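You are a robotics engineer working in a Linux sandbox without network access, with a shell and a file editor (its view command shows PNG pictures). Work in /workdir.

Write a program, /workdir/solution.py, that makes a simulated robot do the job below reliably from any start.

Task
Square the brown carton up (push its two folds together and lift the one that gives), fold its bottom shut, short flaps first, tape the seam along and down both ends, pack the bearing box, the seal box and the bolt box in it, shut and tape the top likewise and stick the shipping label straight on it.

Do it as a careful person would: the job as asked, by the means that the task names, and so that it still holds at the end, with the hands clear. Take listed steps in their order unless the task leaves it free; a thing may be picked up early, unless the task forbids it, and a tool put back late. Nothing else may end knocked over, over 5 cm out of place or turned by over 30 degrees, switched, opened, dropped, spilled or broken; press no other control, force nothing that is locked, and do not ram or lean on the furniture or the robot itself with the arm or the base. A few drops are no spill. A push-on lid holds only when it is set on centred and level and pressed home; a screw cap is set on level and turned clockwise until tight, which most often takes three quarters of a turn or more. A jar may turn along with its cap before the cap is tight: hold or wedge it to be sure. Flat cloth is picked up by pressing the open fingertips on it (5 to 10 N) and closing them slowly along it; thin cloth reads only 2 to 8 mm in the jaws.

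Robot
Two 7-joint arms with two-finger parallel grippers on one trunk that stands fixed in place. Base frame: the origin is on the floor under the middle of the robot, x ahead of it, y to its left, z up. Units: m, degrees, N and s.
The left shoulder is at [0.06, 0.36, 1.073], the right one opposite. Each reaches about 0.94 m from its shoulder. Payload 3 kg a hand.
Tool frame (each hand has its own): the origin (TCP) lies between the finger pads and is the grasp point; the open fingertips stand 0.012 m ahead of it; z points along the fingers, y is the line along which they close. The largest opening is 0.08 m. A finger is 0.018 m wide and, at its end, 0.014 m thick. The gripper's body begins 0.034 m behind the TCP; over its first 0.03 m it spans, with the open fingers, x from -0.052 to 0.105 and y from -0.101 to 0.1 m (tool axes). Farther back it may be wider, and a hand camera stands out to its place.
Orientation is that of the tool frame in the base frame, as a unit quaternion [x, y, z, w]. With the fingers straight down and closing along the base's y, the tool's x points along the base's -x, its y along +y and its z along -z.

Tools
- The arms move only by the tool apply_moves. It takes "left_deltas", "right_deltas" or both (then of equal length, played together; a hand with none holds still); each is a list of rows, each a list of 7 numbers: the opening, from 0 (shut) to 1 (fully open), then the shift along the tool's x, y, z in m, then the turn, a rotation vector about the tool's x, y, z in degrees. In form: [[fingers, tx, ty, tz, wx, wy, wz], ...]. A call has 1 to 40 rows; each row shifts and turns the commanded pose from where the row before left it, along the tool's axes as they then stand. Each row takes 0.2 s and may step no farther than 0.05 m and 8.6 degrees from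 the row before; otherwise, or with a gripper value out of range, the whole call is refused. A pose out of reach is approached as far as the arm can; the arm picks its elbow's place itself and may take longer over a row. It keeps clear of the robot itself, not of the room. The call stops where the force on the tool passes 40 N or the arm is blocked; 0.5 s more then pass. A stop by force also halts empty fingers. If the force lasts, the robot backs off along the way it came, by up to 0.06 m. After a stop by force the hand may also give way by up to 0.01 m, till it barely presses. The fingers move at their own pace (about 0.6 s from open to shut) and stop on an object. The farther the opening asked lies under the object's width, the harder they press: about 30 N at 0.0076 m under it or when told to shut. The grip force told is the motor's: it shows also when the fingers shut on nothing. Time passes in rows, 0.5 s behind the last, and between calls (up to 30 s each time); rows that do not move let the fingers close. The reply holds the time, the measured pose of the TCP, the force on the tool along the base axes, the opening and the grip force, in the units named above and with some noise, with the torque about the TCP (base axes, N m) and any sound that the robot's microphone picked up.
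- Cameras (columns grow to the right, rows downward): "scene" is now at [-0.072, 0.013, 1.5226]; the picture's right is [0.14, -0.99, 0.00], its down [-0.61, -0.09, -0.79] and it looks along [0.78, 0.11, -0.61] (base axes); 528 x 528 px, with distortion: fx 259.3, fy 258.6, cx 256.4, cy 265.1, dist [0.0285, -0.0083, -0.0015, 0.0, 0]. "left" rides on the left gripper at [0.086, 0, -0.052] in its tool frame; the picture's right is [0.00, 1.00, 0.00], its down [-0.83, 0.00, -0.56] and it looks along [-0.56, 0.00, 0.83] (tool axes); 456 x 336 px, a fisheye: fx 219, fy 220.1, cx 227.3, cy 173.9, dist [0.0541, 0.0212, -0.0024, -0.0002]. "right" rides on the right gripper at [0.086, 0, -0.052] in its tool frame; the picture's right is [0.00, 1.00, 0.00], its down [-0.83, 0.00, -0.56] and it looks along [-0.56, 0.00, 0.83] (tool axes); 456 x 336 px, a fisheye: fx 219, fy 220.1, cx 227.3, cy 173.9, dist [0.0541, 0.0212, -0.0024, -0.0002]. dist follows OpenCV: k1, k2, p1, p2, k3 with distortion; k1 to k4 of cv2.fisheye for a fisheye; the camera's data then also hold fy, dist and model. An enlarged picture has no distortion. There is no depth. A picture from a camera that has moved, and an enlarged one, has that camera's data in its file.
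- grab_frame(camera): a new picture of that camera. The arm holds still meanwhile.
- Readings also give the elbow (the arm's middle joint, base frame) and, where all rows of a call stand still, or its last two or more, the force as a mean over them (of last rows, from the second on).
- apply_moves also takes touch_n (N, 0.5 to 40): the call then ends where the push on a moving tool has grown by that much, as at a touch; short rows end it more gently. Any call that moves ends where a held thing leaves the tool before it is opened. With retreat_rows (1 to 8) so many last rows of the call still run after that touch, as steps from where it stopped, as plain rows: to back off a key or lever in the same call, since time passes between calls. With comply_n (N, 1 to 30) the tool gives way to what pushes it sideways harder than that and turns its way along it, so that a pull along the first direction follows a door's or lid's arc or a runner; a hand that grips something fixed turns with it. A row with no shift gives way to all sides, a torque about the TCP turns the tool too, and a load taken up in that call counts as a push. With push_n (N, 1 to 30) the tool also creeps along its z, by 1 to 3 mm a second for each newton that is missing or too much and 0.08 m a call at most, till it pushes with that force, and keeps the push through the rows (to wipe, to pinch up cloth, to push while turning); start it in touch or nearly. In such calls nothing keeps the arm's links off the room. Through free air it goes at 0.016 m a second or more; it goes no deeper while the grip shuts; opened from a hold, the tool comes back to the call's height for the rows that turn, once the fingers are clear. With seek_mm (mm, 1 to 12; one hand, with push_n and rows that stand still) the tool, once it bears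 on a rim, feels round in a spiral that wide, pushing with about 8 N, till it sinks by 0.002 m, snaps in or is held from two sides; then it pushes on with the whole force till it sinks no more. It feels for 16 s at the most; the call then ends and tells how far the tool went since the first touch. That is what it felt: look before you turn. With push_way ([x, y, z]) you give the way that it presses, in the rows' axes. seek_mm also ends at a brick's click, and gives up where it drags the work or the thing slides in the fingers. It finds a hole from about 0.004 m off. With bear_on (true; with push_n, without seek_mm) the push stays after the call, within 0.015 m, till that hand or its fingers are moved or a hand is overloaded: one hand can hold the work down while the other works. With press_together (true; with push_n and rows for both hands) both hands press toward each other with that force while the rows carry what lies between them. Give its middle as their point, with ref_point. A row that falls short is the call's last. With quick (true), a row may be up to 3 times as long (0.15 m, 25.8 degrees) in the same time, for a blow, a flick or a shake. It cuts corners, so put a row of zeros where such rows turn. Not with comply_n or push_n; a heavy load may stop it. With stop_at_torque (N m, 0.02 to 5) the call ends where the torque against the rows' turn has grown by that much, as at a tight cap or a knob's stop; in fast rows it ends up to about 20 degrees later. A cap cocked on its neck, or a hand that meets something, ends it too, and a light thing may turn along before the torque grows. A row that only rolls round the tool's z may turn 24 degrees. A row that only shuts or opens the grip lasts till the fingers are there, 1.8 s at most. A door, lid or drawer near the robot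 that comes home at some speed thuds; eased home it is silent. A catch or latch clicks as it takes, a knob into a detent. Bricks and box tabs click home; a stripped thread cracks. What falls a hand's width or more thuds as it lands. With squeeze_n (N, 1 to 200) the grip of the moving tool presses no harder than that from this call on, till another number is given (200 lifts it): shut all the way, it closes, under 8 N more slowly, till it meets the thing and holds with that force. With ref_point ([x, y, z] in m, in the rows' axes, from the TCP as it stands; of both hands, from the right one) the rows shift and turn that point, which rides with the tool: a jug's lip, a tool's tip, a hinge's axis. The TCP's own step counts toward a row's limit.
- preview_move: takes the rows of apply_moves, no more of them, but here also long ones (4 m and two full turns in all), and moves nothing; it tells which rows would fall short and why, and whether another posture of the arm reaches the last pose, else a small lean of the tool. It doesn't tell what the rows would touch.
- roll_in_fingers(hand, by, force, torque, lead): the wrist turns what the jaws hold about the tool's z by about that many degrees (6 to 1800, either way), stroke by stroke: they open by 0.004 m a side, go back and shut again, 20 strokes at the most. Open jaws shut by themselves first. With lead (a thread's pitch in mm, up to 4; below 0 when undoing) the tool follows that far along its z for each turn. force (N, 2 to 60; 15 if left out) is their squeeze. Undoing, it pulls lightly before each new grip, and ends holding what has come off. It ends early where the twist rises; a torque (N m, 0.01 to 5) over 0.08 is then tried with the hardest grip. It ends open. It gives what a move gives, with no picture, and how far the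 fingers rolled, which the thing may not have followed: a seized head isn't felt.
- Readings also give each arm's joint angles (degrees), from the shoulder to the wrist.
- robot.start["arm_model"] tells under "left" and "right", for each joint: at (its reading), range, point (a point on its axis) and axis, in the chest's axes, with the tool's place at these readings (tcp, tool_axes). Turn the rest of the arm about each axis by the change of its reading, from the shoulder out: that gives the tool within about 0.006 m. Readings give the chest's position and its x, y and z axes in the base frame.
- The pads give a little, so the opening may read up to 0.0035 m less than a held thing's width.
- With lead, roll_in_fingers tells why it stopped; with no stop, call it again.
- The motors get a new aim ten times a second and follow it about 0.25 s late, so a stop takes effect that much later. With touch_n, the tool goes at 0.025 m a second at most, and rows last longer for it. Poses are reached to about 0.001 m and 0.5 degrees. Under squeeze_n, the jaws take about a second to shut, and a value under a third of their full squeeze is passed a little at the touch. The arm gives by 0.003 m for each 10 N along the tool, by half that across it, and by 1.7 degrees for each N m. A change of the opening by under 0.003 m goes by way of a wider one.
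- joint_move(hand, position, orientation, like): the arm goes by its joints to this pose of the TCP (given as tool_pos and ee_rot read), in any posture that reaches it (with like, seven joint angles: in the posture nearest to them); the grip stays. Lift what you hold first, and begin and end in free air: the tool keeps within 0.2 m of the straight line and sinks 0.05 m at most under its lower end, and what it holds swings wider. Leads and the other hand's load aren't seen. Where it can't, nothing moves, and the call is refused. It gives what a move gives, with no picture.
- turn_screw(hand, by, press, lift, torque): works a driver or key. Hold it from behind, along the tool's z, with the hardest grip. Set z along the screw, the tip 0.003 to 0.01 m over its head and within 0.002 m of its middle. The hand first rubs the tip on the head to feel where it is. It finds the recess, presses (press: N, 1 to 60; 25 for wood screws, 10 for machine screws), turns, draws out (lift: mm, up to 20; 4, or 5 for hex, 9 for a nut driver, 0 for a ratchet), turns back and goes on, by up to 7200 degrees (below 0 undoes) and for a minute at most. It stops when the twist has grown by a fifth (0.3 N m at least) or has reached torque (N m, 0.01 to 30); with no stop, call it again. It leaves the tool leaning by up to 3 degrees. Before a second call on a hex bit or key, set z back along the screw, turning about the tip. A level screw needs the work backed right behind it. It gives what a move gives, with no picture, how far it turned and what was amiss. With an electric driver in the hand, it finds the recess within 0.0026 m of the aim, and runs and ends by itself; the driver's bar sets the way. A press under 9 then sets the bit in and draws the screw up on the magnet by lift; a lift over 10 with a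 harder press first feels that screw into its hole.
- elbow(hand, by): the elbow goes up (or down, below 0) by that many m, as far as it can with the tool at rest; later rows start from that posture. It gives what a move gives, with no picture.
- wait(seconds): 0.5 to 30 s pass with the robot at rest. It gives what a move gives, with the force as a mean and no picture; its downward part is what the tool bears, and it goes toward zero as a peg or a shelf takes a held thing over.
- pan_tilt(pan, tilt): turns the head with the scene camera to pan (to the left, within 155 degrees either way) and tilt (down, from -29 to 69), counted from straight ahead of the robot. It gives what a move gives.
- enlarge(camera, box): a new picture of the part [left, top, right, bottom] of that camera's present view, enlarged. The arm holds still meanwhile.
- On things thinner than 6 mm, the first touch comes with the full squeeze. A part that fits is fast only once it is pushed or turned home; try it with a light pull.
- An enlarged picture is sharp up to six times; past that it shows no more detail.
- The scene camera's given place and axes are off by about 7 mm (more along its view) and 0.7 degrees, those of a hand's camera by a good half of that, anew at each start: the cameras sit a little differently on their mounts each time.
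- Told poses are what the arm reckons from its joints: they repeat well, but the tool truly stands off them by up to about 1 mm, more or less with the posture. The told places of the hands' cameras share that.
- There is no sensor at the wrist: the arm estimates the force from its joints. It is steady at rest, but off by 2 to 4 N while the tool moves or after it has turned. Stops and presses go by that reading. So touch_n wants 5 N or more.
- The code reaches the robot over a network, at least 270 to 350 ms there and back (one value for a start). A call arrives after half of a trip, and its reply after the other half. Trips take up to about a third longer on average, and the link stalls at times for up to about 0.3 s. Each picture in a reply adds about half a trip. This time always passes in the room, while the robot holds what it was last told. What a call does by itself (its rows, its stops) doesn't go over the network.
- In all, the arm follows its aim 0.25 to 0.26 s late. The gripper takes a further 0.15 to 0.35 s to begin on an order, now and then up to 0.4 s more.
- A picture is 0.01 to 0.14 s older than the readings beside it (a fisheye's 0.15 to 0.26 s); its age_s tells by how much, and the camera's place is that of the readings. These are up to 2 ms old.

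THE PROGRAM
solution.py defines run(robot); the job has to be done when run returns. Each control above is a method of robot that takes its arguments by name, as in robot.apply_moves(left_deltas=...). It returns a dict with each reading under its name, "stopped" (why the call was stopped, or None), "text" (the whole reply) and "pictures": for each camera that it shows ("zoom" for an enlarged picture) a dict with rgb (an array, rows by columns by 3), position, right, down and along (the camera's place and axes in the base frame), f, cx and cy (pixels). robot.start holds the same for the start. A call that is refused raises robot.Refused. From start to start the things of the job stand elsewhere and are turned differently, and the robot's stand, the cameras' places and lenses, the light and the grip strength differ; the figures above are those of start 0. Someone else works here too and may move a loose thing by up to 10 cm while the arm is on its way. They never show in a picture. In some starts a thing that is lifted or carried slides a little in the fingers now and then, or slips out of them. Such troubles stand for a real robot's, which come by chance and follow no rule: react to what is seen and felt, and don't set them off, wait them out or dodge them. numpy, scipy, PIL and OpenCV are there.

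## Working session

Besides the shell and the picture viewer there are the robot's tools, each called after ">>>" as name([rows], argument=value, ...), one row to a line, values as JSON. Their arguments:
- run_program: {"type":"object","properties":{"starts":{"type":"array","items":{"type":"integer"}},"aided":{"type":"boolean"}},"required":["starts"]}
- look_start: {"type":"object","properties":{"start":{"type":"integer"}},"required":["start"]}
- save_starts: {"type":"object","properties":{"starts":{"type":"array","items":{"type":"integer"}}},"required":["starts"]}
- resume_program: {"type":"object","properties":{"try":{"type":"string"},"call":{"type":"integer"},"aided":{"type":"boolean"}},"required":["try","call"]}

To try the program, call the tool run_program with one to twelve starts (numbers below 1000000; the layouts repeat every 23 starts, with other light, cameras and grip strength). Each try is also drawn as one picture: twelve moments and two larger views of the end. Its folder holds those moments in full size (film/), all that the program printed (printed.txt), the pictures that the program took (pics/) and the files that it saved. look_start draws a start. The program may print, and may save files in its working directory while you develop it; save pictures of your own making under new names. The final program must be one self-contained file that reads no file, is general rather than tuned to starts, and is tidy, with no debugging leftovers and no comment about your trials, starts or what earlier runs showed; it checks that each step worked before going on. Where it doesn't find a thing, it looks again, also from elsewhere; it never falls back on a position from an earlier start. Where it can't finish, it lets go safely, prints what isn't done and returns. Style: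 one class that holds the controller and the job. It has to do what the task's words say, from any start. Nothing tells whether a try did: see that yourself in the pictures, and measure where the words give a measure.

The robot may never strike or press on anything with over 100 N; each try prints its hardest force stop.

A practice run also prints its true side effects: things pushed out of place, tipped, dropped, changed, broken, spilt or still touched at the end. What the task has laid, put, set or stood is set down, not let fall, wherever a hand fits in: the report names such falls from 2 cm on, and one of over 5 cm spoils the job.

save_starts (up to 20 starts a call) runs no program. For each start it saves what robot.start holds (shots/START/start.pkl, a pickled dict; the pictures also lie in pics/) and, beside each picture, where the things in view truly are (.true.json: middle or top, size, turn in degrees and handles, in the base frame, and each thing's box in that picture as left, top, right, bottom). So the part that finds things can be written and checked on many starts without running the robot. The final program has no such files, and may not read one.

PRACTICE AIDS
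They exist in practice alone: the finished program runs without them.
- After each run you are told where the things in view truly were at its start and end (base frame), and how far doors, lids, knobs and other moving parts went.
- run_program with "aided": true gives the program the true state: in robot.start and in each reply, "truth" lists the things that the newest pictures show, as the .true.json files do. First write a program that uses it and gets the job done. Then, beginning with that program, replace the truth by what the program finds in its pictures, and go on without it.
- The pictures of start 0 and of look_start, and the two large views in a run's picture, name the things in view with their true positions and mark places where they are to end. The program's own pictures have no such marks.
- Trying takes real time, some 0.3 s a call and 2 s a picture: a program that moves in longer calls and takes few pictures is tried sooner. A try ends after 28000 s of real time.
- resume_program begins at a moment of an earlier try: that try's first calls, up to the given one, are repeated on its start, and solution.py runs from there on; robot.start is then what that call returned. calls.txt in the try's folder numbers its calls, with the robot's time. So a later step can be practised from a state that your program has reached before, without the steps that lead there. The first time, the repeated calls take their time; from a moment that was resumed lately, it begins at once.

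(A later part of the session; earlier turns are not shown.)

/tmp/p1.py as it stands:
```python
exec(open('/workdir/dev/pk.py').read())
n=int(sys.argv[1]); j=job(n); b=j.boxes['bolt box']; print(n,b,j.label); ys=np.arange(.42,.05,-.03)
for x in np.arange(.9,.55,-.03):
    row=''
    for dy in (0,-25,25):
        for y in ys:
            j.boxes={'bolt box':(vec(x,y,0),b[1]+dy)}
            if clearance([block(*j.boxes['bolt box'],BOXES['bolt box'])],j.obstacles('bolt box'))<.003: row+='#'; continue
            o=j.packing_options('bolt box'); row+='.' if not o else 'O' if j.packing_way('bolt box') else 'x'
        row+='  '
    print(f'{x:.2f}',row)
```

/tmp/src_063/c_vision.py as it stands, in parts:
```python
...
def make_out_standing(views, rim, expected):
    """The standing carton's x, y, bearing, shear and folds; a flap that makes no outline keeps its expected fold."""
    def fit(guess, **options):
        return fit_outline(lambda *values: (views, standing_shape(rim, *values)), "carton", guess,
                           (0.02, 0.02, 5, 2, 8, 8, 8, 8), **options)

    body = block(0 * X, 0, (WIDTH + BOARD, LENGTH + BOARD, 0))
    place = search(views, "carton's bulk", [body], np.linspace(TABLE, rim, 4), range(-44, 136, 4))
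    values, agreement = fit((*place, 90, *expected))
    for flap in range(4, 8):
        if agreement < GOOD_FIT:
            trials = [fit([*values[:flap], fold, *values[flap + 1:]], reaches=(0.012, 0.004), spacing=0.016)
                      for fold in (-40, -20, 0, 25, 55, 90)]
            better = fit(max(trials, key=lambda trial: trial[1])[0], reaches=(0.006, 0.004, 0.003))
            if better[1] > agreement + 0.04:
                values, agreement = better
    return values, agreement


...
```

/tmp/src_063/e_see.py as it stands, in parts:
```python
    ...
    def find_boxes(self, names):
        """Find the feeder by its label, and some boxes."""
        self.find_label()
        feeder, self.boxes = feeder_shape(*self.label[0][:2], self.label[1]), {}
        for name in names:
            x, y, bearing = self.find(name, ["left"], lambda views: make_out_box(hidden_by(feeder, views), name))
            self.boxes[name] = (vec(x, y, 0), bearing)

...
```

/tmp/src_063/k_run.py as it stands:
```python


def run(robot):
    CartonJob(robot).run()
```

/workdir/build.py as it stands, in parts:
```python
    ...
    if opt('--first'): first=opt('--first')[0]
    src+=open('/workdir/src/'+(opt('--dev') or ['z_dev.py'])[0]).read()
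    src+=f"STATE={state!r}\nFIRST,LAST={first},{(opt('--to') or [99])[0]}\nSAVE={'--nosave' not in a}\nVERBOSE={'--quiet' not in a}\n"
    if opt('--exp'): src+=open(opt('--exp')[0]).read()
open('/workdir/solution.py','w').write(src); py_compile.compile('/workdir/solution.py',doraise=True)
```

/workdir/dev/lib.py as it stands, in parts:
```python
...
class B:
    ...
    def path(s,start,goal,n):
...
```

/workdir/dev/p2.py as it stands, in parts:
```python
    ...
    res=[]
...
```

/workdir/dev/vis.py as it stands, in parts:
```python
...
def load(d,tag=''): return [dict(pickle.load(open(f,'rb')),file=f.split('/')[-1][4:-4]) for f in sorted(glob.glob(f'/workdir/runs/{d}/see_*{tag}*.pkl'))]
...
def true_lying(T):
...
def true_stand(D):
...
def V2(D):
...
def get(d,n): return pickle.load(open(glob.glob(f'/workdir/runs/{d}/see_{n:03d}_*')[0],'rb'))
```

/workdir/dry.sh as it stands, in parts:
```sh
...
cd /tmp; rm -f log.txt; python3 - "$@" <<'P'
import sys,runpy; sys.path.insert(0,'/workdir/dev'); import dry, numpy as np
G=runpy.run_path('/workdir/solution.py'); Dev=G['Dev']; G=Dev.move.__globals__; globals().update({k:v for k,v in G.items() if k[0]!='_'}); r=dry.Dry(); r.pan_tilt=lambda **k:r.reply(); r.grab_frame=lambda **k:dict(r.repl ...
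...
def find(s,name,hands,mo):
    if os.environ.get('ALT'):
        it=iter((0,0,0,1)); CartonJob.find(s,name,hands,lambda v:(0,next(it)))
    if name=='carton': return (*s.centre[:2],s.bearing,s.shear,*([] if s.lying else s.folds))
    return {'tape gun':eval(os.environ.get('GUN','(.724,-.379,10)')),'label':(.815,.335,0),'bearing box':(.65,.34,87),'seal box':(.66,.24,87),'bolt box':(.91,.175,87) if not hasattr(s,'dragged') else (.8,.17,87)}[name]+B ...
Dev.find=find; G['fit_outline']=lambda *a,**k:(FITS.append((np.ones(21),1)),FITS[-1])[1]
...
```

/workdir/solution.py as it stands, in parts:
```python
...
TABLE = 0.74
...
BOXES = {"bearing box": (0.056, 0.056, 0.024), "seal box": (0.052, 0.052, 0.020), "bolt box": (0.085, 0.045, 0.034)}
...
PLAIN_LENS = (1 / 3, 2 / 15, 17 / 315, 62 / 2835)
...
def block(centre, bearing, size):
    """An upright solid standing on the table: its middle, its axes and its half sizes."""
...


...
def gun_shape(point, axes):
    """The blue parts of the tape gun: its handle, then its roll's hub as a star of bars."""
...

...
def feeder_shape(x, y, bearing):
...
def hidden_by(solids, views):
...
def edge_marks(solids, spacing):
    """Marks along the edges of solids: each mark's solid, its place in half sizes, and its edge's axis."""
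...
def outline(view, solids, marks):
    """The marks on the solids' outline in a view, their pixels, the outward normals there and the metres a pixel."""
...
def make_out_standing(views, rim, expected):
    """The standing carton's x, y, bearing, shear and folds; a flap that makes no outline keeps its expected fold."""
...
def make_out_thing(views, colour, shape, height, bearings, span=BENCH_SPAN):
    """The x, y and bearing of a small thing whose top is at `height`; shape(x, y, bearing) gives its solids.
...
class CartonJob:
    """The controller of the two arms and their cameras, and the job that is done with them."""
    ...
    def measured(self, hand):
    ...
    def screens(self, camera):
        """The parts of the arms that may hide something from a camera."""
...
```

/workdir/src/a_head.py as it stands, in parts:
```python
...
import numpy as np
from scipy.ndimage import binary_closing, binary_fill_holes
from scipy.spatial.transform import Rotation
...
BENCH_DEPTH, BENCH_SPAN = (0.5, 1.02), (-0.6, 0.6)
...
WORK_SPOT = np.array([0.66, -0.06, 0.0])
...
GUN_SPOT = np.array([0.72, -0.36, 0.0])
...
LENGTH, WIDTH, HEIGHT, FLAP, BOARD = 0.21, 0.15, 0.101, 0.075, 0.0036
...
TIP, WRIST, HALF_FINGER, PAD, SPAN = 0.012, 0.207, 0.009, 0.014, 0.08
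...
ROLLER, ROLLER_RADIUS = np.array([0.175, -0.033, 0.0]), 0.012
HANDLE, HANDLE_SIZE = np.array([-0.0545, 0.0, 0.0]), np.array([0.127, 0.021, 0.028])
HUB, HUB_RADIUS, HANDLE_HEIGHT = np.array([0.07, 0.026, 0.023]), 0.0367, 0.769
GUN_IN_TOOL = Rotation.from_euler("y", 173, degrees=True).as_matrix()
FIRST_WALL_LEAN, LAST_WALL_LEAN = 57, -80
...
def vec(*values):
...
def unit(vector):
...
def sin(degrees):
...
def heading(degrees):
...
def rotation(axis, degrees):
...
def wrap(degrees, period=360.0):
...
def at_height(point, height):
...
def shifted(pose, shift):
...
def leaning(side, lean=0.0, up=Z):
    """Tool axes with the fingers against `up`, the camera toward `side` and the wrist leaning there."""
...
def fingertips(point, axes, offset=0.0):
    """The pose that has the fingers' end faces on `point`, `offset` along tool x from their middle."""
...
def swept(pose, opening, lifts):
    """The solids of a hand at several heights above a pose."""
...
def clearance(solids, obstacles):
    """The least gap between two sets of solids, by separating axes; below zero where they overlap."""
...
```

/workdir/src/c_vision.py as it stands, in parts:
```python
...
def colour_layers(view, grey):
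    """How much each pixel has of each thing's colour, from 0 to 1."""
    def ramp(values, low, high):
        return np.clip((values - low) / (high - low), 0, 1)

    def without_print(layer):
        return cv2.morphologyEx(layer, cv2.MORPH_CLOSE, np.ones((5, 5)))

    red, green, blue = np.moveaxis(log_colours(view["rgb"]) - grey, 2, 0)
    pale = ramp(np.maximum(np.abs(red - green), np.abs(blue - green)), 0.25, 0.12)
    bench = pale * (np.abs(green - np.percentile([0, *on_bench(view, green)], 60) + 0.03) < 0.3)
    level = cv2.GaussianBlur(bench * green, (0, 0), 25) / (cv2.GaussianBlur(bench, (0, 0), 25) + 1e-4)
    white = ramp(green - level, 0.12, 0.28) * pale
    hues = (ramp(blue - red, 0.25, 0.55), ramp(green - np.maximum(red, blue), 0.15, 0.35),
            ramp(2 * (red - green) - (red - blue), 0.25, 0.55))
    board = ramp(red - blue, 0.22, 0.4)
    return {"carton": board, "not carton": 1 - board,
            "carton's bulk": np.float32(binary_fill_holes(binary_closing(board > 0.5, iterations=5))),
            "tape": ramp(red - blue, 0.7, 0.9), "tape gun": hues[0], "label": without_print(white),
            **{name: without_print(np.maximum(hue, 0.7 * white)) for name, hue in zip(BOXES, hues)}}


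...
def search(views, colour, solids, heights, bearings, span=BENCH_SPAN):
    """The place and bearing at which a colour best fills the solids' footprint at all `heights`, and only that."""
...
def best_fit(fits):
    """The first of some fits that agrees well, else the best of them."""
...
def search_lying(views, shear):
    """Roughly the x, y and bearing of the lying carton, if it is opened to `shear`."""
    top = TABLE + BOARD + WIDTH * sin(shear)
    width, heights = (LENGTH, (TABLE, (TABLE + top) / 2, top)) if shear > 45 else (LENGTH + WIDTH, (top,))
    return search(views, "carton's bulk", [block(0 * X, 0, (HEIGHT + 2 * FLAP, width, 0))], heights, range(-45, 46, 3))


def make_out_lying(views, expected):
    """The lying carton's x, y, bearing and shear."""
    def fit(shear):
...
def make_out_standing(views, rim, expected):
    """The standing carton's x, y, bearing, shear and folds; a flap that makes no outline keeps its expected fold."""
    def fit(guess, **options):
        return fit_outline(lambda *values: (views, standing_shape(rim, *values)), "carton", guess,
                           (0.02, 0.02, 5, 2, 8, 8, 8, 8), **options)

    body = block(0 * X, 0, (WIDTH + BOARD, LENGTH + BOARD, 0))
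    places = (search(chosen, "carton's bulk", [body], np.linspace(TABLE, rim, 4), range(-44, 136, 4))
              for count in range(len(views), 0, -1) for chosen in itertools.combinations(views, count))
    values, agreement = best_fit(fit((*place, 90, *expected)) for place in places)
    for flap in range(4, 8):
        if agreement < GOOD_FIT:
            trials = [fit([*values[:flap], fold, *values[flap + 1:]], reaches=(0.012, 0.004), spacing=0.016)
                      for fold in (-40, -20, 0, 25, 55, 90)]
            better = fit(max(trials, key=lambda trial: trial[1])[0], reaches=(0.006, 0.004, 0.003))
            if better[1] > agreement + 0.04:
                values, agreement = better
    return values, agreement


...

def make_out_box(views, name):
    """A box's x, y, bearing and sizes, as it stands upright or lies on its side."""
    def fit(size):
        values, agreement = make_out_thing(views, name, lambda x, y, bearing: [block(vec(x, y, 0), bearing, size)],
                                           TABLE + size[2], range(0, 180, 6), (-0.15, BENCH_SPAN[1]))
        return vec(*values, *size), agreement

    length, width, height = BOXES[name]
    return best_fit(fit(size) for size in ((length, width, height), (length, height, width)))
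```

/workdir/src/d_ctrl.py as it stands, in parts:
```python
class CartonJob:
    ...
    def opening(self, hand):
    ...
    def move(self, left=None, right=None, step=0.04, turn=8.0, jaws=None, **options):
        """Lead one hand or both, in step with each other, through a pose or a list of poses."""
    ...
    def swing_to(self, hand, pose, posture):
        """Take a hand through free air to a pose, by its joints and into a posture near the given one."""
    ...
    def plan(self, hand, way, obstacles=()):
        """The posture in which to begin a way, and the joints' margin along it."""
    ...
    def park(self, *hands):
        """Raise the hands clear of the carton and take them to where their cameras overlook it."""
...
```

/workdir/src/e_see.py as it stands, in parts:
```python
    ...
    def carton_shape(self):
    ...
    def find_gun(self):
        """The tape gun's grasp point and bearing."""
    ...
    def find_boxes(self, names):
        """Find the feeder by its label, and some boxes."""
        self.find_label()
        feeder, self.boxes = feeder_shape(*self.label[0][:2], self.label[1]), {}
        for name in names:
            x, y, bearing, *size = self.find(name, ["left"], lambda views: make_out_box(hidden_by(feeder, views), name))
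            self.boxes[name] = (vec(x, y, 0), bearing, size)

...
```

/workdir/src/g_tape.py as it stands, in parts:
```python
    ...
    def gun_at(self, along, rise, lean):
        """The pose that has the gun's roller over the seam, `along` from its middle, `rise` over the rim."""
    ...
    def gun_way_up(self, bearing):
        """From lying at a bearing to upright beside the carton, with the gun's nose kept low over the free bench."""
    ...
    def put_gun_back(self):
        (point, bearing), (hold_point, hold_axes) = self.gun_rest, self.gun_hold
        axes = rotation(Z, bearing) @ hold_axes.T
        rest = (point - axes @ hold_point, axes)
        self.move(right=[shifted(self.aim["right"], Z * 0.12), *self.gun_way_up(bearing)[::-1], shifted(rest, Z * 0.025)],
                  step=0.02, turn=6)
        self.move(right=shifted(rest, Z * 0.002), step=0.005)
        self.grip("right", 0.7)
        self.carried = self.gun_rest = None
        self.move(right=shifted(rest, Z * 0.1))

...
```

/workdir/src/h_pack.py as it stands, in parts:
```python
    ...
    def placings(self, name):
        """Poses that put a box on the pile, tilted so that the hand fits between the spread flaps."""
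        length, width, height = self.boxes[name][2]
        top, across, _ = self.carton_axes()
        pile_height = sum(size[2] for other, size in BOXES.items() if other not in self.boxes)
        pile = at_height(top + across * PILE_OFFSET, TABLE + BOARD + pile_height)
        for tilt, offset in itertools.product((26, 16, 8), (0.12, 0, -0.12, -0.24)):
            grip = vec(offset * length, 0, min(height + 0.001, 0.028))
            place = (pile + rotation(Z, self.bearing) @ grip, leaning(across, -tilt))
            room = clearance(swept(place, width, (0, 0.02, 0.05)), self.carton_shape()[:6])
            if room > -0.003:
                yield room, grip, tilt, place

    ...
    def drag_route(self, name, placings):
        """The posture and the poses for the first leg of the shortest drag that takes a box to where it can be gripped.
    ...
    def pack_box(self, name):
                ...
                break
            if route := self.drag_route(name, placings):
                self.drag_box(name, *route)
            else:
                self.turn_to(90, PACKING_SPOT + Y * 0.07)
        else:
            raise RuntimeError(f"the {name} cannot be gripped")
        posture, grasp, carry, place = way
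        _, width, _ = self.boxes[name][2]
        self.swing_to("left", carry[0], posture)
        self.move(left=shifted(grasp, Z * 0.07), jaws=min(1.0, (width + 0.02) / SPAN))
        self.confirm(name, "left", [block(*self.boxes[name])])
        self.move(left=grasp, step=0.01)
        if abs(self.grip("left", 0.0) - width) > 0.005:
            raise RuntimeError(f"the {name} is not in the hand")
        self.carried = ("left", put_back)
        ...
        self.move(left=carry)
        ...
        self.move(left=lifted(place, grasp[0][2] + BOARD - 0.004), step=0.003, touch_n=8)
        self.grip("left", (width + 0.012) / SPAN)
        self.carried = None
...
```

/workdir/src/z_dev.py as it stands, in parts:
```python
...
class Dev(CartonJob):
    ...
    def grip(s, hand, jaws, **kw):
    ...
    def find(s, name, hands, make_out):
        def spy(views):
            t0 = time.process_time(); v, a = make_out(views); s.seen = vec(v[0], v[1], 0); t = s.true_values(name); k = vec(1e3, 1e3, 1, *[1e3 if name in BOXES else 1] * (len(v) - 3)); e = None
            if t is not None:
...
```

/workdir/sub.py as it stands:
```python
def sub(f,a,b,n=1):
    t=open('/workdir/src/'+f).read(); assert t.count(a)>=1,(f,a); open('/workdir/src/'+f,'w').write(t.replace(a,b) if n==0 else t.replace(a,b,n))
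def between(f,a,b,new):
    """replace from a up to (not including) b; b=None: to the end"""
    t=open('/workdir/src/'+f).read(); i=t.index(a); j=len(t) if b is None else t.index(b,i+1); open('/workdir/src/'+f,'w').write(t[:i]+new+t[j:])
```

```bash
cd /workdir && cat > /tmp/e.py <<'E'
from sub import *
between('g_tape.py','    def gun_way_up','        self.move(right=shifted(grasp, Z * 0.08), jaws=0.8)','''    def gun_way_up(self, bearing):
        """From lying at a bearing to upright beside the carton, with the gun's nose kept low over the free bench."""
        def held(azimuth, pitch):
            point = at_height(GUN_SPOT, HANDLE_HEIGHT + 0.025 + ROLLER[0] * sin(pitch))
            return point, rotation(Z, azimuth) @ rotation(Y, pitch) @ GUN_IN_TOOL.T

        way = [held(self.bearing - turn, pitch) for turn, pitch in ((135, 0), (150, 25), (165, 55), (180, 90))]
        return [held(bearing, 0), *way, (WORK_SPOT + vec(0.08, -0.18, 1.08), way[-1][1])]

    def take_gun(self):
        point, bearing = self.find_gun()
        grasp = (point, rotation(Z, bearing) @ GUN_IN_TOOL.T)
        self.gun_hold = (np.zeros(3), GUN_IN_TOOL)
        way = [shifted(grasp, Z * 0.22), grasp, shifted(grasp, Z * 0.025), *self.gun_way_up(bearing),
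               self.gun_at(-0.135, -0.045, FIRST_WALL_LEAN), self.gun_at(-0.098, 0.012, -10), self.gun_at(0, 0.012, 0),
               self.gun_at(0.1, 0.012, -30), self.gun_at(0.12, -0.005, LAST_WALL_LEAN),
               self.gun_at(0.115, -0.045, LAST_WALL_LEAN)]
        posture, margin = self.plan("right", way)
        if margin < 3 or clearance(swept(grasp, SPAN, (0, 0.05, 0.1)), self.carton_shape()) < 0.005:
            self.drag_gun(point)
            return
        self.swing_to("right", way[0], posture)
''')
between('g_tape.py','    def draw_gun_clear','    def follow_gun','''    def drag_gun(self, point):
        """Drag the lying gun under the fingertips toward the free bench, where the hand can come over it."""
        drag, options = unit(at_height(GUN_SPOT - point, 0)) * 0.06, []
        for azimuth in range(-180, -29, 30):
            press = fingertips(point + Z * HANDLE_SIZE[2] / 2, leaning(heading(azimuth), 25), HALF_FINGER)
            way = [shifted(press, drag * share + Z * lift)
                   for share, lift in ((0, 0.2), (0, 0.01), (0, -0.003), (1, -0.003), (1, 0.02))]
            if clearance(swept(press, 0, (0, 0.05, 0.1)), self.carton_shape()) > 0.005:
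                options.append((*self.plan("right", way, self.carton_shape()), way))
        if not options:
            raise RuntimeError("there is no way to reach the tape gun")
        posture, _, way = max(options, key=lambda option: option[1])
        self.swing_to("right", way[0], posture)
        self.move(right=way[1], jaws=0.0)
        self.move(right=way[2:], step=0.005)
        self.park("right")

''')
E
PYTHONPATH=. python3 /tmp/e.py; ./build.py; for g in "(.724,-.379,10)" "(.88,-.36,10)" "(.80,-.22,40)" "(.72,-.25,0)" "(.62,-.4,0)" "(.75,-.49,-20)" "(.73,-.36,120)"; do echo $g; GUN=$g ALL=1 ./dry.sh 2>&1| awk '/== 3/,/== 4/' | grep -E "take_gun|put_gun|drag_gun|plan|FAIL|Error" | cut -c1-100 | awk '/plan/{printf "%s %s; ",$(NF-3),$(NF-2);next}{printf "%s %s %s| ", substr($1,1,6),$4,$8}END{print ""}' | cut -c1-330; done
```

```text
(.724,-.379,10)
margin 14; take_g R53(j2) 23/59| take_g R45(j2) 23/53| take_g R45(j2) 23/53| take_g R45(j2) 23/54| take_g R29(j2) 23/27| put_gu R6(j2) 72/-6| put_gu R44(j2) 72/54| put_gu R44(j2) 72/54| put_gu R48(j2) 72/56| 
(.88,-.36,10)
margin -inf; margin 25; margin 25; margin 25; margin -inf; margin -inf; margin -inf; drag_g R38(j2) 23/23| drag_g R36(j2) 23/12| self.p  | File 1331, | TypeEr non-iterable | 
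(.80,-.22,40)
margin 15; margin 25; margin 25; margin -inf; drag_g R42(j2) 23/50| drag_g R41(j2) 23/46| self.p  | File 1331, | TypeEr non-iterable | 
(.72,-.25,0)
margin 14; margin 25; margin 25; margin 25; margin 25; drag_g R48(j2) 23/49| drag_g R46(j2) 23/49| self.p  | File 1331, | TypeEr non-iterable | 
(.62,-.4,0)
margin 15; take_g R55(j4) 23/46| take_g R56(j4) 23/39| take_g R58(j4) 23/39| take_g R57(j4) 23/40| take_g R36(j2) 23/35| put_gu R10(j5) 72/14| put_gu R57(j4) 72/41| put_gu R58(j4) 72/41| put_gu R56(j4) 72/43| 
(.75,-.49,-20)
margin 15; take_g R49(j2) 23/62| take_g R41(j2) 23/56| take_g R41(j2) 23/56| take_g R42(j2) 23/56| take_g R36(j2) 23/35| put_gu R10(j5) 72/14| put_gu R41(j2) 72/57| put_gu R41(j2) 72/57| put_gu R44(j2) 72/59| 
(.73,-.36,120)
margin -7912; margin 25; margin 25; margin 25; margin 25; margin 25; margin 25; drag_g R35(j6) 23/2| drag_g R26(j6) 23/-7| self.p  | File 1331, | TypeEr non-iterable | 
```

```bash
cd /workdir && cat > /tmp/e.py <<'E'
from sub import *
sub('g_tape.py','''        way = [held(self.bearing - turn, pitch) for turn, pitch in ((135, 0), (150, 25), (165, 55), (180, 90))]
        return [held(bearing, 0), *way, (WORK_SPOT + vec(0.08, -0.18, 1.08), way[-1][1])]
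''','''        way = [*[held(azimuth, 0) for azimuth in np.linspace(wrap(bearing - 50) + 50, self.bearing - 135, 3)],
               *[held(self.bearing - turn, pitch) for turn, pitch in ((150, 25), (165, 55), (180, 90))]]
        return [*way, (WORK_SPOT + vec(0.08, -0.18, 1.08), way[-1][1])]
''')
E
PYTHONPATH=. python3 /tmp/e.py; cp src/g_tape.py /tmp/g0.py
t() { ./build.py; for g in "(.724,-.379,10)" "(.77,-.34,24)" "(.75,-.39,0)" "(.73,-.36,120)"; do GUN=$g ALL=1 ./dry.sh 2>&1| grep -E "put_gun|FAIL|Error" | cut -c1-100 | awk 'NR%4==1{printf "%s %s %s e%s| ", $4,$6,$8,$14}'; done; echo; }
t
sed -i 's/\*self.gun_way_up(bearing)\[::-1\], shifted(rest, Z \* 0.025)\]/self.gun_way_up(bearing)[-1], shifted(rest, Z * 0.2), shifted(rest, Z * 0.025)]/' src/g_tape.py; t
cp /tmp/g0.py src/g_tape.py
sed -i 's/\*self.gun_way_up(bearing)\[::-1\], shifted(rest, Z \* 0.025)\]/(WORK_SPOT+vec(.06,-.22,1.08),self.gun_at(0,0,-45)[1]),(WORK_SPOT+vec(.04,-.26,1.03),self.gun_at(0,0,-90)[1]), shifted(rest, Z * 0.1), shifted(rest, Z * 0.025)]/' src/g_tape.py; t
cp /tmp/g0.py src/g_tape.py
sed -i 's/\*self.gun_way_up(bearing)\[::-1\], shifted(rest, Z \* 0.025)\]/(WORK_SPOT+vec(.06,-.22,1.08),self.gun_at(0,0,-60)[1]), shifted(rest, Z * 0.15), shifted(rest, Z * 0.025)]/' src/g_tape.py; t
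```

```text
R6(j2) 72/91 72/-6 e0| R7(j5) 74/92 66/41 e0| R9(j5) 72/76 72/-1 e0| R12(j5) 74/77 66/41 e0| R6(j2) 72/83 72/-6 e0| R12(j5) 74/84 66/41 e0| R10(j5) 72/92 72/17 e0| R14(j5) 74/93 66/41 e0| 
R6(j2) 72/73 72/-6 e0| R7(j5) 74/72 66/51 e0| R9(j5) 72/50 72/-1 e0| R12(j5) 74/50 66/50 e0| R6(j2) 72/69 72/-6 e0| R12(j5) 74/69 66/50 e0| R0(j5) 72/77 72/-32 e104| R0(j6) 74/77 66/-33 e104| 
R8(j5) 72/91 72/9 e0| R7(j5) 74/92 66/50 e0| R9(j5) 72/77 72/13 e0| R12(j5) 74/78 66/52 e0| R8(j5) 72/83 72/9 e0| R12(j5) 74/84 66/52 e0| R10(j5) 72/78 72/25 e0| R14(j5) 74/78 66/43 e0| 
R8(j5) 72/91 72/12 e0| R7(j5) 74/91 66/50 e0| R9(j5) 72/76 72/16 e0| R12(j5) 74/77 66/52 e0| R8(j5) 72/83 72/12 e0| R12(j5) 74/84 66/52 e0| R10(j5) 72/54 72/27 e0| R14(j5) 74/54 66/46 e0| 
```

```bash
cd /workdir && grep -n -A12 "def put_gun_back" src/g_tape.py && diff /tmp/g0.py src/g_tape.py | head
```

```text
70:    def put_gun_back(self):
71-        (point, bearing), (hold_point, hold_axes) = self.gun_rest, self.gun_hold
72-        axes = rotation(Z, bearing) @ hold_axes.T
73-        rest = (point - axes @ hold_point, axes)
74-        self.move(right=[shifted(self.aim["right"], Z * 0.12), (WORK_SPOT+vec(.06,-.22,1.08),self.gun_at(0,0,-60)[1]), shifted(rest, Z * 0.15), shifted(rest, Z * 0.025)],
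75-                  step=0.02, turn=6)
76-        self.move(right=shifted(rest, Z * 0.002), step=0.005)
77-        self.grip("right", 0.7)
78-        self.carried = self.gun_rest = None
79-        self.move(right=shifted(rest, Z * 0.1))
80-
81-    def roll_tape(self, *stations):
82-        """Lead the gun slowly through stations (along, rise, lean), and give the sounds that it makes."""
74c74
<         self.move(right=[shifted(self.aim["right"], Z * 0.12), *self.gun_way_up(bearing)[::-1], shifted(rest, Z * 0.025)],
---
>         self.move(right=[shifted(self.aim["right"], Z * 0.12), (WORK_SPOT+vec(.06,-.22,1.08),self.gun_at(0,0,-60)[1]), shifted(rest, Z * 0.15), shifted(rest, Z * 0.025)],
```

```bash
cd /workdir && cp /tmp/g0.py src/g_tape.py && cat > /tmp/e.py <<'E'
from sub import *
sub('g_tape.py','''        self.move(right=[shifted(self.aim["right"], Z * 0.12), *self.gun_way_up(bearing)[::-1], shifted(rest, Z * 0.025)],
                  step=0.02, turn=6)
''','''        aside = (WORK_SPOT + vec(0.06, -0.22, 1.08), self.gun_at(0, 0, -60)[1])
        self.move(right=[shifted(self.aim["right"], Z * 0.12), aside, shifted(rest, Z * 0.15), shifted(rest, Z * 0.025)],
                  step=0.02, turn=6)
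''')
E
PYTHONPATH=. python3 /tmp/e.py; ./build.py; cat > /tmp/s.py <<'E'
exec(open('/workdir/dev/vis.py').read())
for n in (8,10,12):
    D=get('063_start7',n); t=time.time(); print(make_out_standing(V2(D),D['job']['rim'],D['job']['folds']),round(time.time()-t,1))
n=0;bad=0;A=[]
for f in sorted(glob.glob('/workdir/runs/06[23]*/see_*box.pkl')):
    if 'conf' in f: continue
    D=pickle.load(open(f,'rb')); name=f.split('_')[-1][:-7]+' box'; L=D['truth']['shipping label']
    vs=hidden_by(feeder_shape(*L['centre'][:2],L['yaw']+90),V2(D)); l,w,h=BOXES[name]
    r=[make_out_thing(vs,name,lambda x,y,b:[block(vec(x,y,0),b,s)],TABLE+s[2],range(0,180,6),(-.15,.6))[1] for s in ((l,w,h),(l,h,w))]
    A.append((name[:3],*np.round(r,2)))
for k in ('bea','sea','bol'):
    a=np.array([x[1:] for x in A if x[0]==k]); print(k,len(a),np.sort(a[:,0])[:6],np.sort(a[:,1])[-5:],(a[:,1]>a[:,0]).sum())
E
python3 /tmp/s.py
cat > /tmp/g2.py <<'E'
import sys,runpy; sys.path.insert(0,'/workdir/dev'); import dry
G=runpy.run_path('/workdir/solution.py'); G=G['Dev'].move.__globals__; globals().update({k:v for k,v in G.items() if k[0]!='_'})
r=dry.Dry(dict(left=[9,25,27,117,-30,23,27],right=[-43,30,45,112,102,62,36])); s=CartonJob(r); s.bearing=60
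p,R=s.measured('right'); print(p,R[:,2],s.state['right_elbow'])
v=dict(position=vec(-.0763,-.0077,1.5129),axes=np.column_stack([[-0.087,-0.9962,0.0],[-0.6913,0.0604,-0.72],[0.7173,-0.0627,-0.694]]),focal=vec(790,790),centre=vec(1000,1000),dist=PLAIN_LENS,field=np.ones((2000,2000),np.float32),screens=s.screens('scene'))
sol=gun_shape(p,R@GUN_IN_TOOL)[:1]; m=edge_marks(sol,.003); ch,px,n,sz=outline(v,sol,m); print(len(ch),px.min(0),px.max(0))
ch,px,n,sz=outline(dict(v,screens=[]),sol,m); print(len(ch),px.min(0),px.max(0))
E
python3 /tmp/g2.py
```

```text
(array([  0.706 ,  -0.2409,  90.3669,  79.8604,  55.    ,   2.3211, -12.6987,  14.2624]), np.float64(0.3400900900900901)) 4.3
(array([ 0.706 , -0.2404, 90.9658, 80.4366,  3.4782,  2.8409, 90.    ,  0.5798]), np.float64(0.3348115299334812)) 4.4
(array([ 0.7059, -0.2405, 90.9309, 80.4584,  0.    ,  2.8492, -5.8015,  3.5194]), np.float64(0.3048016701461378)) 3.3
bea 5 [0.74 0.82 0.85 0.85 0.88] [0.33 0.35 0.64 0.69 0.75] 1
sea 12 [0.75 0.77 0.8  0.82 0.88 0.89] [0.51 0.52 0.56 0.63 0.66] 0
bol 29 [0.8  0.83 0.83 0.85 0.86 0.86] [0.9  0.9  0.9  0.9  0.93] 0
[ 0.7394 -0.2384  1.0768] [0.4964 0.8594 0.1223] [0.25234520534316396, -0.45952877821663424, 1.3175160526800265]
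102 [1124.6055  658.5895] [1168.8061  779.8978]
116 [1123.732   658.5895] [1168.8061  782.5547]
```

```bash
cd /workdir && cat > /tmp/e.py <<'E'
from sub import *
s=open('src/c_vision.py').read(); s=s[:s.index('def make_out_box')]+'''def make_out_box(views, name):
    size = BOXES[name]
    return make_out_thing(views, name, lambda x, y, bearing: [block(vec(x, y, 0), bearing, size)], TABLE + size[2],
                          range(0, 180, 6), (-0.15, BENCH_SPAN[1]))
'''; open('src/c_vision.py','w').write(s)
sub('e_see.py','x, y, bearing, *size = self.find(name','x, y, bearing = self.find(name')
sub('e_see.py','(vec(x, y, 0), bearing, size)','(vec(x, y, 0), bearing, BOXES[name])')
sub('h_pack.py','        length, width, height = self.boxes[name][2]\n','        length, width, height = BOXES[name]\n')
sub('h_pack.py','        _, width, _ = self.boxes[name][2]\n','        _, width, height = BOXES[name]\n')
sub('h_pack.py','''        if abs(self.grip("left", 0.0) - width) > 0.005:
''','''        if not height - 0.005 < self.grip("left", 0.0) < width + 0.005:
''')
sub('h_pack.py','self.grip("left", (width + 0.012) / SPAN)','self.grip("left", (self.opening("left") + 0.013) / SPAN)')
sub('c_vision.py','''    places = (search(chosen, "carton's bulk", [body], np.linspace(TABLE, rim, 4), range(-44, 136, 4))
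              for count in range(len(views), 0, -1) for chosen in itertools.combinations(views, count))
    values, agreement = best_fit(fit((*place, 90, *expected)) for place in places)
''','''    place = search(views, "carton's bulk", [body], np.linspace(TABLE, rim, 4), range(-44, 136, 4))
    values, agreement = fit((*place, 90, *expected))
''')
sub('z_dev.py',"1e3 if name in BOXES else 1","1")
E
PYTHONPATH=. python3 /tmp/e.py; cat > /tmp/s.py <<'E'
exec(open('/workdir/dev/vis.py').read())
def hull(board):
    m=np.uint8(binary_closing(board>.5,iterations=5)); out=np.zeros(m.shape,np.float32)
    for c in cv2.findContours(m,cv2.RETR_EXTERNAL,cv2.CHAIN_APPROX_SIMPLE)[0]: cv2.fillConvexPoly(out,cv2.convexHull(c),1)
    return out
def close(board,n): return np.float32(binary_fill_holes(cv2.morphologyEx(np.uint8(board>.5),cv2.MORPH_CLOSE,cv2.getStructuringElement(cv2.MORPH_ELLIPSE,(n,n)))))
body = block(0 * X, 0, (WIDTH + BOARD, LENGTH + BOARD, 0)); R={}
for f in sorted(glob.glob('/workdir/runs/06[23]*/see_*_carton.pkl'))[::2]+glob.glob('/workdir/runs/063_start7/see_008*'):
    D=pickle.load(open(f,'rb')); vs=V2(D); J=D['job']
    if not J['lying']: J['centre']=vec(*D['values'][:2],0)
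    t=true_lying(D['truth']) if J['lying'] else true_stand(D)
    if J['lying']: t=D['values']
    elif '7/see_008' in f or '7/see_01' in f and D['values'][2]>40 and D['values'][7]<30: t=vec(.66,-.06,0)
    else: t=D['values']
    for k,fn in (('old',None),('hull',hull),('close41',lambda b:close(b,41))):
        ws=[dict(v,**{"carton's bulk":fn(v['carton'])}) if fn else v for v in vs]
        p=search_lying(ws,t[3]) if J['lying'] else search(ws,"carton's bulk",[body],np.linspace(TABLE,J['rim'],4),range(-44,136,4))
        R.setdefault((k,J['lying']),[]).append((np.hypot(p[0]-t[0],p[1]-t[1])*1e3,abs(wrap(p[2]-t[2],180))))
for k,v in R.items(): v=np.array(v); print(k,len(v),np.round(np.sort(v[:,0])[[len(v)//2,-8,-5,-3,-2,-1]]),np.round(np.sort(v[:,1])[[len(v)//2,-8,-5,-3,-2,-1]]))
E
time python3 /tmp/s.py
```

```text
('old', True) 32 [ 3.  7.  9.  9.  9. 10.] [1. 1. 1. 2. 2. 2.]
('hull', True) 32 [ 3.  6. 12. 24. 24. 25.] [1. 2. 2. 2. 2. 2.]
('close41', True) 32 [ 5. 11. 20. 20. 21. 21.] [1. 1. 1. 2. 2. 3.]
('old', False) 60 [ 2.  4.  4. 10. 11. 49.] [ 1.  4.  4.  9.  9. 56.]
('hull', False) 60 [ 2. 39. 40. 40. 41. 41.] [1. 2. 4. 4. 4. 4.]
('close41', False) 60 [2. 4. 4. 4. 4. 4.] [1. 3. 4. 4. 4. 4.]
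real	3m19.480s
user	3m19.360s
sys	0m0.204s
```

```bash
cd /workdir && cat > /tmp/e.py <<'E'
from sub import *
sub('c_vision.py','''            "carton's bulk": np.float32(binary_fill_holes(binary_closing(board > 0.5, iterations=5))),
''','''            "lying carton": filled(board, 11), "standing carton": filled(board, 41),
''')
sub('c_vision.py','''    red, green, blue = np.moveaxis(log''','''    def filled(layer, gap):
        disc = cv2.getStructuringElement(cv2.MORPH_ELLIPSE, (gap, gap))
        return np.float32(binary_fill_holes(cv2.morphologyEx(np.uint8(layer > 0.5), cv2.MORPH_CLOSE, disc)))

    red, green, blue = np.moveaxis(log''')
sub('c_vision.py','''search(views, "carton's bulk", [block''','''search(views, "lying carton", [block''')
sub('c_vision.py','''search(views, "carton's bulk", [body]''','''search(views, "standing carton", [body]''')
sub('a_head.py','import binary_closing, binary_fill_holes','import binary_fill_holes')
E
PYTHONPATH=. python3 /tmp/e.py; ./build.py && ./dry.sh | grep -E "FAIL|Error|== 1[34]|SETBACK" ; ALL=1 ./dry.sh | grep -E "drag_box|plan" | cut -c1-110 | tail -12; cat > /tmp/s.py <<'E'
exec(open('/workdir/dev/vis.py').read())
for d,n in (('063_start7',8),('063_start7',0),('063_start6',2),('062_start0',0),('063_start5',4)):
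    D=get(d,n); t=time.time(); J=D['job']; print(make_out_lying(V2(D),J['shear']) if J['lying'] else make_out_standing(V2(D),J['rim'],J['folds']),round(time.time()-t,1))
E
python3 /tmp/s.py; cat /tmp/p2.py | cut -c1-220 | head -30
```

```text
    plan right [-34  35  41  88 -24  73   3] margin 14 cpu 0.4
(array([ 0.6602, -0.0604,  0.5115, 90.8039,  2.5106,  0.0724,  0.1897,  0.0869]), np.float64(0.9047619047619048)) 1.3
(array([ 0.7182, -0.049 , -4.4981,  2.5624]), np.float64(0.9742268041237113)) 0.7
(array([ 0.6617, -0.0592,  0.1829,  2.6985]), np.float64(0.9473684210526315)) 0.7
(array([ 0.6778, -0.0019,  0.5348,  2.9621]), np.float64(0.8649885583524027)) 0.7
(array([ 0.6623, -0.0623,  0.7242, 84.4089]), np.float64(0.8784530386740331)) 1.1
exec(open('/workdir/dev/pk.py').read())
rng=np.random.default_rng(1)
def trial(j,tag):
    out=[tag]
    for name in BOXES:
        P=list(j.placings(name))
        for k in range(5):
            t=time.time(); c,b=j.boxes[name]; w=j.packing_way(name,c,P)
            if w: break
            try: _,way=j.drag_route(name,P)
            except RuntimeError: out.append(f'{name[:4]} NOWAY {c[:2].round(3)} {time.time()-t:.0f}s'); break
            e=way[-1][0]+way[-1][1]@vec(-HALF_FINGER,0,TIP); m=j.plan('left',[shifted(way[0],Z*.16),*way,shifted(way[-1],Z*.16)],j.obstacles())[1]; x=way[0][1][:,0]
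            out.append(f'{name[:4]} ({c[0]:.2f},{c[1]:.2f})>({e[0]:.2f},{e[1]:.2f}) az{math.degrees(math.atan2(x[1],x[0])):.0f} m{m:.0f} {time.time()-t:.0f}s'); j.boxes[name]=(at_height(e+rng.normal(0,.002,3),0),b+rng.no
        else: out.append('LOOP')
        del j.boxes[name]
    print(*out,sep=' | ',flush=True)
if __name__=='__main__':
    for n in map(int,sys.argv[1].split(',')): trial(job(n),str(n))Traceback (most recent call last):
  File "<stdin>", line 27, in <module>
  File "/workdir/solution.py", line 1755, in run
    try: EXPERIMENT[i](job) if i in EXPERIMENT else job.persist(*step)
                                                    ~~~~~~~~~~~^^^^^^^
  File "<stdin>", line 21, in persist
  File "/workdir/solution.py", line 1503, in pack_box
    self.find_boxes(list(BOXES)[list(BOXES).index(name):])
    ~~~~~~~~~~~~~~~^^^^^^^^^^^^^^^^^^^^^^^^^^^^^^^^^^^^^^^
  File "/workdir/solution.py", line 951, in find_boxes
    x, y, bearing = self.find(name, ["left"], lambda views: make_out_box(hidden_by(feeder, views), name))
    ^^^^^^^^^^^^^
ValueError: too many values to unpack (expected 3)
Traceback (most recent call last):
  File "<stdin>", line 27, in <module>
  File "/workdir/solution.py", line 1755, in run
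    try: EXPERIMENT[i](job) if i in EXPERIMENT else job.persist(*step)
                                                    ~~~~~~~~~~~^^^^^^^
  File "<stdin>", line 21, in persist
  File "/workdir/solution.py", line 1503, in pack_box
    self.find_boxes(list(BOXES)[list(BOXES).index(name):])
    ~~~~~~~~~~~~~~~^^^^^^^^^^^^^^^^^^^^^^^^^^^^^^^^^^^^^^^
  File "/workdir/solution.py", line 951, in find_boxes
    x, y, bearing = self.find(name, ["left"], lambda views: make_out_box(hidden_by(feeder, views), name))
    ^^^^^^^^^^^^^
ValueError: too many values to unpack (expected 3)
```

```bash
cd /workdir && sed -i 's/\[name\]+BOXES.get(name,())/[name]/' dry.sh && ./dry.sh 2>&1 | grep -E "FAIL|Error|== 1[34]|SETBACK" ; cat dev/pk.py | cut -c1-250; python3 - <<'E'
import re
s=open('/tmp/p2.py').read()
s=s.replace("c,b=j.boxes[name]","c,b,sz=j.boxes[name]").replace("            try: _,way=j.drag_route(name,P)\n            except RuntimeError: out","            try: _,way=j.drag_route(name,P)\n            except TypeError: out")
s=s.replace("e=way[-1][0]+way[-1][1]@vec(-HALF_FINGER,0,TIP);","e=c+way[-1][0]+way[-1][1]@vec(0,0,TIP)-way[0][0]-way[0][1]@vec(0,0,TIP); e=e-unit(at_height(e-c,0)+1e-9)*.006;")
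s=re.sub(r"(j.boxes\[name\]=\(at_height.*)\)\n",r"\1,sz)\n",s)
open('/tmp/p2.py','w').write(s)
E
grep -n "j.boxes\[name\]=" /tmp/p2.py | rev | cut -c1-120 | rev
```

```text
== 13 sticking the label on t=744.500000000018
== 14 end t=812.4000000000277
import sys,runpy,time,pickle; sys.path.insert(0,'/workdir/dev'); import dry, numpy as np
exec(''.join(open(f).read() for f in sorted(__import__('glob').glob('/workdir/src/[a-j]_*.py'))))
import json
def layout(n):
    T={t['name']:t for f in __import__('glob').glob(f'/workdir/shots/{n}/pics/*.true.json') for j in [json.load(open(f))] for t in (j['things'] if isinstance(j,dict) else j)}
    return {k:(at_height(T[k]['centre'],0),T[k]['yaw']) for k in BOXES},(vec(*T['shipping label']['centre']),T['shipping label']['yaw']+90)
def job(n):
    j=CartonJob(dry.Dry()); j.lying=False; j.rim=RIM_UPRIGHT; j.centre=PACKING_SPOT.copy(); j.bearing=90; j.shear=88; j.folds=vec(-38,-38,-36,-36)
    j.boxes,j.label=layout(n) if isinstance(n,int) else n; j.overlook('left'); return jbash: rev: command not found
bash: rev: command not found
```

```bash
cd /workdir && sed -i "s/T\[k\]\['yaw'\]) for k in BOXES/T[k]['yaw'],BOXES[k]) for k in BOXES/" dev/pk.py && (timeout 500 python3 /tmp/p2.py 0,1,2,3 > /tmp/o1 2>&1 & timeout 500 python3 /tmp/p2.py 4,5,6,7,9 > /tmp/o2 2>&1; wait); cat /tmp/o1 /tmp/o2 | cut -c1-260
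```

```text
0 | bolt (0.92,0.16)>(0.83,0.16) az0 m14 2s
1 | bolt (0.89,0.22)>(0.84,0.22) az0 m24 1s
2 | bolt (0.92,0.17)>(0.84,0.20) az0 m17 4s
3 | bolt (0.90,0.15)>(0.82,0.11) az0 m5 3s
4 | bolt (0.90,0.25)>(0.85,0.36) az0 m24 3s
5 | bolt (0.91,0.17)>(0.83,0.17) az15 m9 2s
6 | bolt (0.92,0.19)>(0.83,0.20) az0 m19 2s
7 | bolt (0.92,0.16)>(0.81,0.16) az0 m14 4s
9 | bolt (0.91,0.17)>(0.83,0.17) az0 m19 1s
```

```bash
cd /workdir && ./build.py
```

```text
(no output)
```

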